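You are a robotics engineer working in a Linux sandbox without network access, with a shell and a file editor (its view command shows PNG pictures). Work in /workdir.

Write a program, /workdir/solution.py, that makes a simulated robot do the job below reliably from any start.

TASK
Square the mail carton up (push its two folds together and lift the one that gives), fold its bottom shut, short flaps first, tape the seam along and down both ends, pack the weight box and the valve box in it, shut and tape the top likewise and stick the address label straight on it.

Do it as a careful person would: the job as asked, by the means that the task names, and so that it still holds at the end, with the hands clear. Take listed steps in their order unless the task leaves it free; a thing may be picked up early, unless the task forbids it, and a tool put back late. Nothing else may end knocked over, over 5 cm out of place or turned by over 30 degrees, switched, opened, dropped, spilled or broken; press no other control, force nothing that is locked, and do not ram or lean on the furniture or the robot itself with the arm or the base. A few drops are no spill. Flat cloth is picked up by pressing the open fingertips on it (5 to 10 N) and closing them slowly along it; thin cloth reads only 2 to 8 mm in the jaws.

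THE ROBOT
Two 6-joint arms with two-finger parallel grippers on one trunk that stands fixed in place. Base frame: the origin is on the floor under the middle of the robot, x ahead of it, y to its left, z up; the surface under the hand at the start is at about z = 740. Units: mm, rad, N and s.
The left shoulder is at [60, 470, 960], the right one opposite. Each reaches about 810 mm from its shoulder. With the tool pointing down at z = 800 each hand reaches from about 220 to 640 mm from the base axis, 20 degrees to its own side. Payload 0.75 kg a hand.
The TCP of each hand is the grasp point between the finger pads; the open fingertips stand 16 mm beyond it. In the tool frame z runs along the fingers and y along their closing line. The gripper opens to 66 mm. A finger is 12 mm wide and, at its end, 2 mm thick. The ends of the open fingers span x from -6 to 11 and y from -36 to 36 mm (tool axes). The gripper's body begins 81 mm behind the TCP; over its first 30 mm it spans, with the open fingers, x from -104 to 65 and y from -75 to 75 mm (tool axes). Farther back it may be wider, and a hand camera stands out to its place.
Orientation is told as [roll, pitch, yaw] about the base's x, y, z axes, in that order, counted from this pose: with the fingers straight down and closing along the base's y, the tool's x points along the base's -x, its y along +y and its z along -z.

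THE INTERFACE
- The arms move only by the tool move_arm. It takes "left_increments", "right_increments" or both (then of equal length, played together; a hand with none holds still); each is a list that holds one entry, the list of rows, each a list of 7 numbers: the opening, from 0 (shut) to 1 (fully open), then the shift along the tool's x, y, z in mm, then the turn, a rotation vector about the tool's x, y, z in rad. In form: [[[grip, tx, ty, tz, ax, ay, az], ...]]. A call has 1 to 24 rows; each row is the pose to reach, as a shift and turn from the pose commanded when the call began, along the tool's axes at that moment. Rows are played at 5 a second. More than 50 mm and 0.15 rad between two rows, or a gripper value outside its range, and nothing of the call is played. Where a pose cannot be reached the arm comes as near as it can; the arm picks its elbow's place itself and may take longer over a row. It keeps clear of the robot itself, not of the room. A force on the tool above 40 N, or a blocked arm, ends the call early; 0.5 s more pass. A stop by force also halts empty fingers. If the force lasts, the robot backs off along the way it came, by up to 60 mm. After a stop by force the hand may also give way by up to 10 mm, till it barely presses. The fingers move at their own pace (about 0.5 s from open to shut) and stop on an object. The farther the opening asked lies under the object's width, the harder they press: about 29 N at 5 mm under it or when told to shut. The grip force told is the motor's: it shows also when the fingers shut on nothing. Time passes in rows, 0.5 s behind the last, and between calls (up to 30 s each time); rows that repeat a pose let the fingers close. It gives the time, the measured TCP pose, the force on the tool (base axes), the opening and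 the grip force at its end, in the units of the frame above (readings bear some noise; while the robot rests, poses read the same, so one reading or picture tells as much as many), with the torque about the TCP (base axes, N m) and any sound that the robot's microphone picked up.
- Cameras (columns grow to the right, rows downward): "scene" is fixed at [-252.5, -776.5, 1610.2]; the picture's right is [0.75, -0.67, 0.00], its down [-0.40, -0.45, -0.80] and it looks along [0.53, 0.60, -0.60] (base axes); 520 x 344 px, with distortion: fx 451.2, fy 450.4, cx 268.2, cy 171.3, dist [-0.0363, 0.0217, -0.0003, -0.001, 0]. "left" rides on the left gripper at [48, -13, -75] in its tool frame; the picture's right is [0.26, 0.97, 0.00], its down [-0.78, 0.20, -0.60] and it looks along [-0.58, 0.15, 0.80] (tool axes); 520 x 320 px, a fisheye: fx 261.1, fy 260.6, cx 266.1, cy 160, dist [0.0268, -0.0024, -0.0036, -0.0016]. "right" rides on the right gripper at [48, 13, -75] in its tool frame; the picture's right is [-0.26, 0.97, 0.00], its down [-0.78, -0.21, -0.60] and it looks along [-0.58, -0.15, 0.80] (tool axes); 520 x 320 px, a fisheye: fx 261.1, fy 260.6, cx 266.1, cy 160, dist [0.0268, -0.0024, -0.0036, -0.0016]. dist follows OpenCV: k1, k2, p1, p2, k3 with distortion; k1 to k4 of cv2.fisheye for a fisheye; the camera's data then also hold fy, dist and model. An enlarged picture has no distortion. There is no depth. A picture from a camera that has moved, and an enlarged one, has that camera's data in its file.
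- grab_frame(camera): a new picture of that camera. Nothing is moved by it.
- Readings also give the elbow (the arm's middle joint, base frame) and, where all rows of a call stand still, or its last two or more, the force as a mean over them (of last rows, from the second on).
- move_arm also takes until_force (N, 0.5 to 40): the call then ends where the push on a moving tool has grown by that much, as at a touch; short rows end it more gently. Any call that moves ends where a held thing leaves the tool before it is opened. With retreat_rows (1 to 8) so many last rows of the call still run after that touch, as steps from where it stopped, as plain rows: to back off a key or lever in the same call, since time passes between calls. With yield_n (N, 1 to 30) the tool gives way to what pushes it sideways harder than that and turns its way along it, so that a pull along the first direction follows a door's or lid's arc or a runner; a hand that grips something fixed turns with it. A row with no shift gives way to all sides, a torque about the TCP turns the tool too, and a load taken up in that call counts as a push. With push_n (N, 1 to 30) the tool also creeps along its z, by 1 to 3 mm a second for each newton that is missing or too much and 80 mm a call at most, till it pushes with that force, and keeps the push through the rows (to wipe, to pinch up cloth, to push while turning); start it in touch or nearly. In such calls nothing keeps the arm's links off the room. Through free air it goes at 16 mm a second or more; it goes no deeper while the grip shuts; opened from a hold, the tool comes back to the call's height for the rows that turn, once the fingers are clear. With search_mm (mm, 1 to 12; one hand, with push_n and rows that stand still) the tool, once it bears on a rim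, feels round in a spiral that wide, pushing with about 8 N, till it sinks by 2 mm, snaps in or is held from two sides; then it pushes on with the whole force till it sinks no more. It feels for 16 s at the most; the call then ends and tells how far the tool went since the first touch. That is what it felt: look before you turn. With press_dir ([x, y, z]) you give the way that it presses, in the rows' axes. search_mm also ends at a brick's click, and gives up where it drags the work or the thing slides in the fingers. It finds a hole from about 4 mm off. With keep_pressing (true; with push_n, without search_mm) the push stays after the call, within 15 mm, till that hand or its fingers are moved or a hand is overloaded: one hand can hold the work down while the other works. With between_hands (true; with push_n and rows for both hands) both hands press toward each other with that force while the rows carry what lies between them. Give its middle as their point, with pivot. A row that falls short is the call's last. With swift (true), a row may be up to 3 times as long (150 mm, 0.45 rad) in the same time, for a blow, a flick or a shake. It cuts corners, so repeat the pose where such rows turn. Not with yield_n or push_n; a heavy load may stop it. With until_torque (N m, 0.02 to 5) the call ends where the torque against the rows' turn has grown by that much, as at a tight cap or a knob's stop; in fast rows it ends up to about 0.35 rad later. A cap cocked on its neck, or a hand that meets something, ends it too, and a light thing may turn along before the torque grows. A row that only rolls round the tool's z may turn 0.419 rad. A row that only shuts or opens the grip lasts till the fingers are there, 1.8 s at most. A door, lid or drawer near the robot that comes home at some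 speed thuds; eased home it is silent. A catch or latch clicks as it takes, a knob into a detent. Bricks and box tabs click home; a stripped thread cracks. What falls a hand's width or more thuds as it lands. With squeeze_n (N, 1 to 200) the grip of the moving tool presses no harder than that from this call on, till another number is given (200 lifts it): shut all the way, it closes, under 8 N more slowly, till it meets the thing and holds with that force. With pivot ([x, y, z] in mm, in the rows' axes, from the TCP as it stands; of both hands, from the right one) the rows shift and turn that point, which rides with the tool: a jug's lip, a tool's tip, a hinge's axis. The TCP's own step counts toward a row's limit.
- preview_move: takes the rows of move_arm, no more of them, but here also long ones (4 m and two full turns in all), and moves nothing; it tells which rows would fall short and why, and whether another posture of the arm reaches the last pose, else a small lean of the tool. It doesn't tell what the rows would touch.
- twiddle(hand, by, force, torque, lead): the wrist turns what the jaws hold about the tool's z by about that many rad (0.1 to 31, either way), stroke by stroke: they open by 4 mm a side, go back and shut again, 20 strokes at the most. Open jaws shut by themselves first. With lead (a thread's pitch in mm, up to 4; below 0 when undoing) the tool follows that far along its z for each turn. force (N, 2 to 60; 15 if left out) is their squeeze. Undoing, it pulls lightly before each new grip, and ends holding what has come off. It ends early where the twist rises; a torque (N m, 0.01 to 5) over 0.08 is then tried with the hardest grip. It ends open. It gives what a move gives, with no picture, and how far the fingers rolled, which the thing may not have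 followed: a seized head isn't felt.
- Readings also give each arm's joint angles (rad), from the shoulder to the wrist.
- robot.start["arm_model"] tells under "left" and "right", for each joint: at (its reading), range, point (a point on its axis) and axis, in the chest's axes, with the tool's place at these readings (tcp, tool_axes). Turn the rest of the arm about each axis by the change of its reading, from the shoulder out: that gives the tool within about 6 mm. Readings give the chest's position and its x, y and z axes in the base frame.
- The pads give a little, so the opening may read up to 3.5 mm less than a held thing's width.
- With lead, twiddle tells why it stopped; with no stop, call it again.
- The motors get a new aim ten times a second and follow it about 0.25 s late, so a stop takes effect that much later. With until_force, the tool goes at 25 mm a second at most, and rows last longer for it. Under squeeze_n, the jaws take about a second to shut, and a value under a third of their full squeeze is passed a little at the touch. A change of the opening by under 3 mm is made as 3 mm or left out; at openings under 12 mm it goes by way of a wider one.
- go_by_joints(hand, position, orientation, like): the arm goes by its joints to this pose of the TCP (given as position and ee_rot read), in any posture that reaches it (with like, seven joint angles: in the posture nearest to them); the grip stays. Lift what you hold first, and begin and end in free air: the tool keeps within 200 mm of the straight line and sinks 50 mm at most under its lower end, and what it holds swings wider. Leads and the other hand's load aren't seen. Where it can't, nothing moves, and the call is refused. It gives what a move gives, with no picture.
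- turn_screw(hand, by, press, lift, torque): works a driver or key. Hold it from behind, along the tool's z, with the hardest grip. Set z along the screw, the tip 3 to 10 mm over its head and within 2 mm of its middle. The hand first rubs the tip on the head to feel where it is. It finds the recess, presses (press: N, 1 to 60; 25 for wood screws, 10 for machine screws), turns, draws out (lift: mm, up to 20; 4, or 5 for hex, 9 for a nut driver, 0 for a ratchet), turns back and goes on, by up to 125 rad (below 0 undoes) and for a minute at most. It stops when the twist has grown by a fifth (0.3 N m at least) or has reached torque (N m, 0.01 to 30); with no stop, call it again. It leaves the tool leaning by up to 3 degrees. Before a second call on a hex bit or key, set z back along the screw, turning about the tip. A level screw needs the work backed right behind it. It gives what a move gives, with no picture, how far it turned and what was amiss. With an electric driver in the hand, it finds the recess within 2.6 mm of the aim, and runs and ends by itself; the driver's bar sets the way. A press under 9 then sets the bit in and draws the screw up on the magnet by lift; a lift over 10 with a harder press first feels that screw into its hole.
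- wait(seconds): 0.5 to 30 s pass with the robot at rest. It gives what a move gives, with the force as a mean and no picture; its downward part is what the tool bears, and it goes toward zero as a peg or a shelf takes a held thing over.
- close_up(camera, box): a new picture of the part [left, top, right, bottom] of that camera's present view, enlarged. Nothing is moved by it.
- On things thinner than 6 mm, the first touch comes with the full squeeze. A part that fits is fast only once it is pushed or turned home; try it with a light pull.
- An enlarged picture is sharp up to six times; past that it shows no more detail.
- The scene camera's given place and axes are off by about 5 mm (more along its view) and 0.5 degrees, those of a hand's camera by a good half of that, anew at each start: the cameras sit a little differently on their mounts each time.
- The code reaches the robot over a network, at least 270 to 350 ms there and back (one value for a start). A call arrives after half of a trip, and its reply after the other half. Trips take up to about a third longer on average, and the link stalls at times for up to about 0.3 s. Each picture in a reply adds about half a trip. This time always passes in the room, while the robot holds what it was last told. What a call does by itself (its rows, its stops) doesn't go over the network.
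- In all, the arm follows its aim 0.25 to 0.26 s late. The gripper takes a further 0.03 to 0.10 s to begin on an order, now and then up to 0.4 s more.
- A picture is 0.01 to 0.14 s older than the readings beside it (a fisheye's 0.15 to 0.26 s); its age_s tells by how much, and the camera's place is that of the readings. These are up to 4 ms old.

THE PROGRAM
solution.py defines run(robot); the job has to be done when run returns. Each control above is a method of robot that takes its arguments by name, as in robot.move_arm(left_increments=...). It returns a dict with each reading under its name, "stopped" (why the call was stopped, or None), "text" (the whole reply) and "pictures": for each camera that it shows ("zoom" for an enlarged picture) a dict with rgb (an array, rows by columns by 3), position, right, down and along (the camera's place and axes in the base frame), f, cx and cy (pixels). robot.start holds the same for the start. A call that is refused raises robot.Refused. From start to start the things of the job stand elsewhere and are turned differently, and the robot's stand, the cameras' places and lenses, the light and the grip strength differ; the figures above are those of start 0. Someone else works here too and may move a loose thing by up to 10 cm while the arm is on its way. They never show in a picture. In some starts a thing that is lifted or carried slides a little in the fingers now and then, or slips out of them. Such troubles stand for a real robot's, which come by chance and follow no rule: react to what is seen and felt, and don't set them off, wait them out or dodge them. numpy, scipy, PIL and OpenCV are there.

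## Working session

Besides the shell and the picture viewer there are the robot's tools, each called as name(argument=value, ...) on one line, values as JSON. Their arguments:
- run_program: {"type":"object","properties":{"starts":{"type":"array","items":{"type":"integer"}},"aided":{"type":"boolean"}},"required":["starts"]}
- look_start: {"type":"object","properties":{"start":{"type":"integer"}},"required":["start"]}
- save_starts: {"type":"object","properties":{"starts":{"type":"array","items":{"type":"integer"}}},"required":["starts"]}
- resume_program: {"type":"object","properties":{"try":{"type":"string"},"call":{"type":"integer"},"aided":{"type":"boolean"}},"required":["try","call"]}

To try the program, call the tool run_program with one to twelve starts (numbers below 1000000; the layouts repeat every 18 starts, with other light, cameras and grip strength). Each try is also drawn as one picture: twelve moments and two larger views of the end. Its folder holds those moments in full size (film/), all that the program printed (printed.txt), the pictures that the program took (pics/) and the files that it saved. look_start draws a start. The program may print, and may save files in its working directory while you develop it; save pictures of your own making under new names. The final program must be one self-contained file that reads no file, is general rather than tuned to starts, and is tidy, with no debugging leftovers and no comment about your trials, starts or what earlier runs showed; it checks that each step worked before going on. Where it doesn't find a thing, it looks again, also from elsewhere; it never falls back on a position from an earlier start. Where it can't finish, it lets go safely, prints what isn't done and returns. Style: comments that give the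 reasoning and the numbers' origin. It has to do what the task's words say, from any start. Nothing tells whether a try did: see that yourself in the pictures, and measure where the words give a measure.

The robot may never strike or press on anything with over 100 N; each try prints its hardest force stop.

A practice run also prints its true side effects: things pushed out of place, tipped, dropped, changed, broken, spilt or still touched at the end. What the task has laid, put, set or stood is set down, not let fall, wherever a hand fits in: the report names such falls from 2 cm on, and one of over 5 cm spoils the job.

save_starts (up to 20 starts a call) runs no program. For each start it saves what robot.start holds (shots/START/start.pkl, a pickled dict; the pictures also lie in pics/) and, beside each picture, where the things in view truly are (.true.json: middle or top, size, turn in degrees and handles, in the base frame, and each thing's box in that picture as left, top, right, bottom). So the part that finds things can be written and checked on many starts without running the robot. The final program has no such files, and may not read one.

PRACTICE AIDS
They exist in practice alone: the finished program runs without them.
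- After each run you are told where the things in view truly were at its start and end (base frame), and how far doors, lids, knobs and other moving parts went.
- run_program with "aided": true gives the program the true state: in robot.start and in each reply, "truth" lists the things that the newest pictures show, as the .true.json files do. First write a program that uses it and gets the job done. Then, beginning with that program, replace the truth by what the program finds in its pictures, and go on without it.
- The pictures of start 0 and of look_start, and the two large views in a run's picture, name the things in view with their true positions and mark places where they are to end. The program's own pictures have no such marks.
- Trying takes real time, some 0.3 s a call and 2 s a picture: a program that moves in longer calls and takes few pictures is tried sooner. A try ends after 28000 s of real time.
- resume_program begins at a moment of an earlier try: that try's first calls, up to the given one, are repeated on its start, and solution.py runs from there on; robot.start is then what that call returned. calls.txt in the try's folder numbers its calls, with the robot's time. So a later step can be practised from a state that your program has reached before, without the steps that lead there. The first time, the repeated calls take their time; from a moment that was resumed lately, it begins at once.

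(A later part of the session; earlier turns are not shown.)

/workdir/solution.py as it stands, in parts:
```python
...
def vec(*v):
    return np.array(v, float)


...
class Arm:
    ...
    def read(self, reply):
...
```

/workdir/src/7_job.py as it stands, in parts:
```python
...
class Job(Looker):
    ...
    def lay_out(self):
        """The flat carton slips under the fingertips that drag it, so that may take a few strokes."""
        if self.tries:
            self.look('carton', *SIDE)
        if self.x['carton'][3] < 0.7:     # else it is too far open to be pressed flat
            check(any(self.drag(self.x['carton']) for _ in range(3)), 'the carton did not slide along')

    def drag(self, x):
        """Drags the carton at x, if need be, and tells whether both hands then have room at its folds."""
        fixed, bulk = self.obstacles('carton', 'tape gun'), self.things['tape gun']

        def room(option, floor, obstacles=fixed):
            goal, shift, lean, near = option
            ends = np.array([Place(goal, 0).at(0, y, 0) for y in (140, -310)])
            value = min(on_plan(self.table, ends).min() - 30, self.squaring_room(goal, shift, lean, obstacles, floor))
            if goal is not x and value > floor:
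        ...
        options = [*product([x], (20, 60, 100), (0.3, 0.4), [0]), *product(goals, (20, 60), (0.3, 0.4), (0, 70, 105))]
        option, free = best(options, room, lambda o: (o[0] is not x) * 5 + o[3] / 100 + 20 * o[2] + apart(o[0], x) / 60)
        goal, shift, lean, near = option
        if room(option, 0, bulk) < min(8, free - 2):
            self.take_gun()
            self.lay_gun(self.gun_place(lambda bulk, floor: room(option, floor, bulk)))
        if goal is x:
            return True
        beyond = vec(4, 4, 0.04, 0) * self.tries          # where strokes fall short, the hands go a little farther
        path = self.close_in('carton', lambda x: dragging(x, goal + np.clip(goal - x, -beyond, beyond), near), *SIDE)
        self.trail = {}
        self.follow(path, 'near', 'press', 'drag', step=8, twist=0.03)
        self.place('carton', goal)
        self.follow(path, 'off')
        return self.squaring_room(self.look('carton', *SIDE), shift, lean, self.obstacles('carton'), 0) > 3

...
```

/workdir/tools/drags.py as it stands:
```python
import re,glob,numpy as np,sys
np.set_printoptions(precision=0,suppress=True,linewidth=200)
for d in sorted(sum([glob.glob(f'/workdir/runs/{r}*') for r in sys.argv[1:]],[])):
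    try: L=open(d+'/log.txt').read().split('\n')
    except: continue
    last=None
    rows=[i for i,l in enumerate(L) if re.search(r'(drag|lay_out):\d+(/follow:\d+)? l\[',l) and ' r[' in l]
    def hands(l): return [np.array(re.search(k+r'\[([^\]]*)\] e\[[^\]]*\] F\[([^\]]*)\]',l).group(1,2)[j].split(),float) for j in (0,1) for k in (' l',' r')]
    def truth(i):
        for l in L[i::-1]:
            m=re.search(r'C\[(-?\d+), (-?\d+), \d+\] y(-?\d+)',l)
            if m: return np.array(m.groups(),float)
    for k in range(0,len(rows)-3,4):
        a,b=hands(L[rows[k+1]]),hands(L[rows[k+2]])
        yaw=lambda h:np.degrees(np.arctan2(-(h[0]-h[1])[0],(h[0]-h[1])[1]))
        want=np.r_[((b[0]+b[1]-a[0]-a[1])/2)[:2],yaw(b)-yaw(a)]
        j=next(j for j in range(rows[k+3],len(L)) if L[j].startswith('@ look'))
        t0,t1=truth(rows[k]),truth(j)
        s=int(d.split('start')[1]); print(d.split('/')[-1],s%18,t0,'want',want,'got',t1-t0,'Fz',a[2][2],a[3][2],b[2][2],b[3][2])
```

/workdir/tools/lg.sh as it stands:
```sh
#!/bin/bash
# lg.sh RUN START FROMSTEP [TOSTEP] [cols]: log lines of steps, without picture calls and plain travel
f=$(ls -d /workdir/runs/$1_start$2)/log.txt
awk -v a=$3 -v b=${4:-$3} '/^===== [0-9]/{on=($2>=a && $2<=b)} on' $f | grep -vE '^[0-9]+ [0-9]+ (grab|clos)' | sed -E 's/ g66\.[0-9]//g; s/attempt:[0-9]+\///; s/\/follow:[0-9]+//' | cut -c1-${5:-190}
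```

View /workdir/runs/099_start134/film.png

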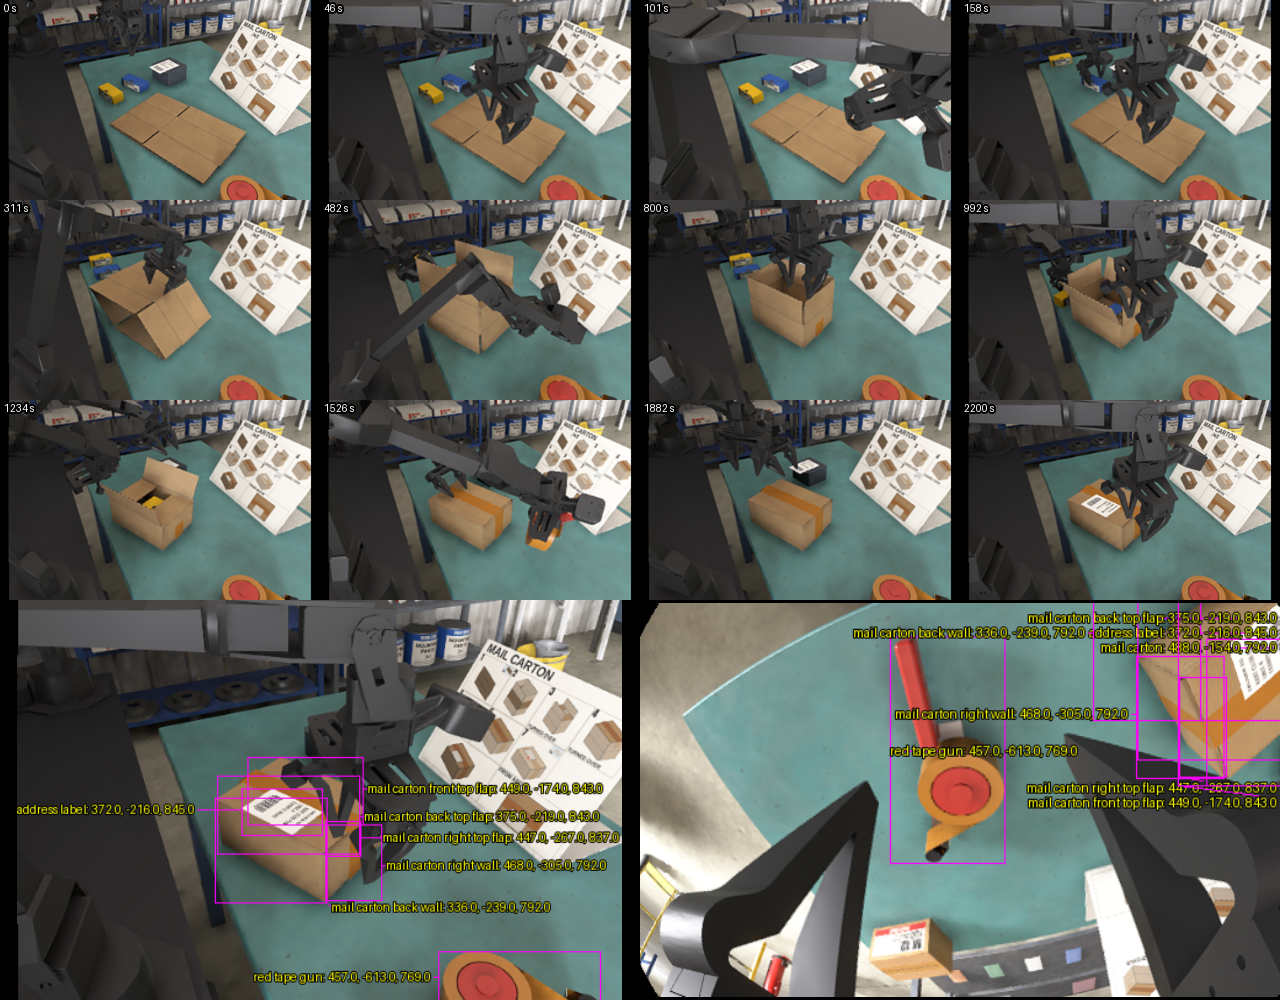

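```bash
cd /workdir && grep -hE "tape:[0-9]+/follow:32 l\[" runs/09[4-9]*/log.txt | grep -v " r\[" | grep -v " g0\.[0-9]" | cut -c1-150
```

```text
375 938 tape:497/follow:32 l[458 -114 935] e[1 1 -3] F[3 -2 21] g13.1 | K[412 -211 876] y32 t90 bb90 bt-1 fb54 lb91 lt-0 lw88 rb93 rt0
478 1221 tape:497/follow:32 l[450 -113 935] e[1 2 -3] F[9 -8 23] g12.8 | K[402 -210 876] y31 t90 bb90 bt-2 fb89 lb91 lt-0 lw88 rb94 rt0
584 1498 tape:497/follow:32 l[448 -114 935] e[0 1 -4] F[15 -14 26] g13.4 | K[402 -211 876] y32 t90 bb90 bt-2 fb54 lb91 lt-0 lw88 rb93 rt0
692 1777 tape:497/follow:32 l[457 -115 935] e[1 2 -4] F[9 -8 25] g14.1 | K[410 -213 876] y31 t90 bb90 bt-2 fb54 lb91 lt-0 lw88 rb93 rt0
744 1792 tape:510/follow:32 l[477 -97 850] e[4 3 -6] F[20 -16 21] g18.5
374 908 tape:510/follow:32 l[463 -110 933] e[0 1 -5] F[6 -5 22] g17.8 | K[412 -207 876] y28 t90 bb90 bt-2 fb90 ft3 lb93 lt-0 lw91 rb94
```

```bash
cd /workdir && python3 tools/drags.py 099 ; bash tools/lg.sh 099 143 2 2 | grep "drag:289\|TROUB" | cut -c1-170
```

```text
099_start127 1 [ 390. -115.    0.] want [-35.  26.   1.] got [-31.  24.   1.] Fz 14.0 16.0 2.0 4.0
099_start129 3 [ 390. -115.    0.] want [-36.  22.   0.] got [-33.  21.   1.] Fz 10.0 13.0 1.0 2.0
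099_start133 7 [ 413. -110.   -3.] want [-33. -23.  -7.] got [-25. -19.  -3.] Fz 10.0 13.0 11.0 1.0
099_start135 9 [ 372. -240.   -1.] want [ 7. 18. 11.] got [ 7. 35. 11.] Fz 14.0 12.0 3.0 17.0
099_start135 9 [ 379. -205.   10.] want [-30.  11.  -3.] got [-29.   7.  -3.] Fz 10.0 13.0 3.0 1.0
099_start137 11 [ 374. -161.   19.] want [ 6. 24. -4.] got [ 6. 18. -3.] Fz 16.0 20.0 4.0 16.0
099_start138 12 [ 464. -117.   -2.] want [-39.  12.  -5.] got [-35.   7.  -3.] Fz 15.0 15.0 2.0 1.0
099_start139 13 [414.  18. -19.] want [  -9. -136.   29.] got [ -8. -81.  30.] Fz 14.0 19.0 20.0 4.0
099_start139 13 [406. -63.  11.] want [-24.  15.  10.] got [-19.  14.   9.] Fz 10.0 13.0 2.0 12.0
099_start140 14 [474. -75.   2.] want [-98.   8.  -2.] got [-89.  10.   1.] Fz 12.0 18.0 2.0 4.0
099_start141 15 [440. -15.   0.] want [-38.  14.   1.] got [-36.  14.   1.] Fz 11.0 16.0 2.0 4.0
099_start143 17 [ 381. -145.   37.] want [-34.  -8. -28.] got [ -5.  -6. -12.] Fz 11.0 16.0 12.0 -1.0
099_start143 17 [ 376. -151.   25.] want [-26.  -4. -17.] got [-11.  -4.  -7.] Fz 12.0 17.0 14.0 0.0
099_start143 17 [ 365. -155.   18.] want [-16.   0. -10.] got [-5.  0. -4.] Fz 10.0 16.0 8.0 2.0
099_start143 17 [ 360. -155.   14.] want [-16.   4.  -8.] got [-8.  3. -4.] Fz 11.0 19.0 3.0 0.0
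107 290 drag:289 l[318 -69 783] e[-1 -3 2] F[-5 11 2] g39.0 r[442 -234 787] e[-1 -1 1] F[-7 -4 0] g40.0
108 291 drag:289 l[317 -66 764] e[-2 -1 -2] F[4 -9 11] g39.0 r[442 -234 770] e[-1 -1 -1] F[5 2 16] g40.0
109 296 drag:289 l[329 -55 764] e[-8 -3 -1] F[-10 9 12] g38.3 r[362 -261 770] e[0 -2 -1] F[10 4 -1] g40.3 | C[376, -151, 742] y25 t0 bb0 bt0 fb0 ft0 lb0 lt0 lw2 rb-0 rt-0
126 325 drag:289 l[331 -60 783] e[-1 0 2] F[6 -11 -3] g39.0 r[418 -249 784] e[-1 -1 -1] F[-6 -4 2] g40.0
127 327 drag:289 l[330 -59 764] e[-1 1 -1] F[1 -3 12] g39.0 r[418 -248 770] e[-2 1 -1] F[1 0 17] g40.0
128 330 drag:289 l[333 -53 764] e[-4 0 -2] F[-9 12 14] g38.7 r[362 -261 770] e[-1 -1 -1] F[8 2 0] g40.3 | C[365, -155, 742] y18 t0 bb0 bt0 fb0 ft0 lb0 lt0 lw2 rb-0 rt-0
144 356 drag:289 l[332 -60 782] e[0 -1 2] F[7 -13 -3] g39.8 r[394 -257 784] e[-2 0 -2] F[-6 -3 1] g40.0
145 358 drag:289 l[331 -58 764] e[-2 1 -2] F[-1 2 10] g39.8 r[396 -257 770] e[-1 0 -1] F[3 3 16] g39.9
146 360 drag:289 l[332 -53 764] e[-5 0 -2] F[-5 4 8] g39.4 r[363 -261 770] e[0 -2 -1] F[9 2 2] g40.0 | C[360, -155, 742] y14 t0 bb0 bt0 fb0 ft0 lb0 lt0 lw2 rb-0 rt-0
@ TROUBLE the carton did not slide along ['lay_out:260', 'check:-1610'] 
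175 414 drag:289 l[333 -57 777] e[-1 1 -4] F[6 -13 -2] g39.0 r[385 -259 786] e[-1 0 0] F[-6 -4 2] g40.0
176 416 drag:289 l[333 -56 764] e[-1 1 -2] F[0 -1 11] g39.0 r[385 -259 770] e[-1 1 -1] F[4 2 19] g39.9
177 418 drag:289 l[331 -49 764] e[-7 1 -1] F[-1 -2 3] g38.8 r[354 -258 770] e[0 0 -1] F[8 3 0] g40.3 | C[352, -153, 742] y10 t0 bb0 bt0 fb0 ft0 lb0 lt0 lw2 rb-0 rt-0
```

```bash
cd /workdir && python3 - <<'E'
p='src/7_job.py'; s=open(p).read()
for old,new in (("any(self.drag(self.x['carton']) for _ in range(3))","any(self.drag(self.x['carton'], stroke) for stroke in range(6))"),
 ("def drag(self, x):","def drag(self, x, stroke):"),
 ("beyond = vec(4, 4, 0.04, 0) * self.tries          # where strokes fall short, the hands go a little farther","beyond = vec(4, 4, 0.04, 0) * (stroke // 2)       # where strokes fall short, the hands go a little farther")):
    assert old in s; s=s.replace(old,new)
open(p,'w').write(s)
E
awk 'length>120' src/[1-7]*.py; python3 tools/mk.py && python3 -m py_compile solution.py; cat src/hook.py | sed -n 25,60p
```

```text
    def looked(r,name,*h,**k):
        f=r
        if f: log(' '.join(f"@ look {name} {np.r_[f.x[:2],D(f.x[2:])].round().astype(int)} {tdiff(spy,job,name,f.x)} n{f.points} w{f.wrong:.2f} s{max(f.sigma[:2]):.1f} | {spy.ct() if name=='carton' else ''}".split()).replace('[ ','['))
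    wrap('locate',looked)
    def held(r):
        t=spy.new.get('red tape gun'); a=job.right; f=last[0]
        o='' if not t else 'true c %s h %s'%(a.R.T@(t['centre']-a.p),a.R.T@(t['handles'][0]-a.p))
        og,ax=gun_in_hand(f.x); log('@ held',np.r_[D(f.x[0]),f.x[1:]],'n',f.points,'w%.2f'%f.wrong,'sig',np.r_[D(f.sigma[0]),f.sigma[1:]],'est c',og,'h',og+ax@vec(-88,-17.6,0),o)
    wrap('gun_held',held)
    wrap('calibrate',lambda r,v:log('@ cal',*[tdiff(spy,job,n,x) for n,x in job.x.items()]))
    wrap('carry',lambda r,name,plan,goal,room:log('@ carry',name,plan.keywords,room))
    wrap('lies_inside',lambda r,n:log('@ inside',n,r))
    wrap('tape_lies',lambda r:log('@ tape lies',r))
    def inhand(r):
        f=last[0]; log('@ label held',r if r is None else np.r_[D(r[0]),r[1:]],'skew',D(job.skew))
    wrap('label_in_hand',inhand)
    wrap('check_label',lambda r:log('@ label',np.r_[last[0].x[:2],D(last[0].x[2])],'n',last[0].points,'true',spy.truth['address label']['centre'],spy.truth['address label']['yaw'],'carton',spy.truth['mail carton']['yaw']))
    rec=job.recover
    def recover(keep):
        spy.flush(); e=sys.exc_info(); log('@ TROUBLE',e[1],[f'{f.name}:{f.lineno-JOBLINE}' for f in traceback.extract_tb(e[2]) if f.lineno<DEVLINE][1:],'' if isinstance(e[1],Trouble) else 'Error '+repr(e[1])); rec(keep)
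    job.recover=recover
    tape=job.tape
    def taped():
        spy.extra=roller
        try: tape()
        finally: spy.flush(); spy.extra=None
    def roller():
        t=spy.new.get('red tape gun'); k=kpose(spy.new)
        if not t or not k: return ''
        c,h=np.array(t['centre']),np.array(t['handles'][0]); G=Rotation.align_vectors([c-h,-job.right.R[:,1]],[vec(93,17.6,0),vec(0,1,0)],[100,1])[0].as_matrix()
        y=k[1][:,1]; K=Place((*k[0][:2],shortest(np.arctan2(-y[0],y[1]))),k[0][2]); a=job.right; C=Place(job.x['carton'],job.height)
        return ' ROLL%s ax%s est%s'%(K.local(c+G@ROLLER).round().astype(int),D(K.R.T@G[:,2])[1:].round().astype(int),C.local(a.point(a.tip)).round().astype(int))
    job.tape=taped
    if 'EXP' in globals(): EXP(job,spy)
def AFTER(job,spy,i):
    job.tape(); job.lay_gun(job.x['tape gun']); job.look('carton',*SIDE)
```

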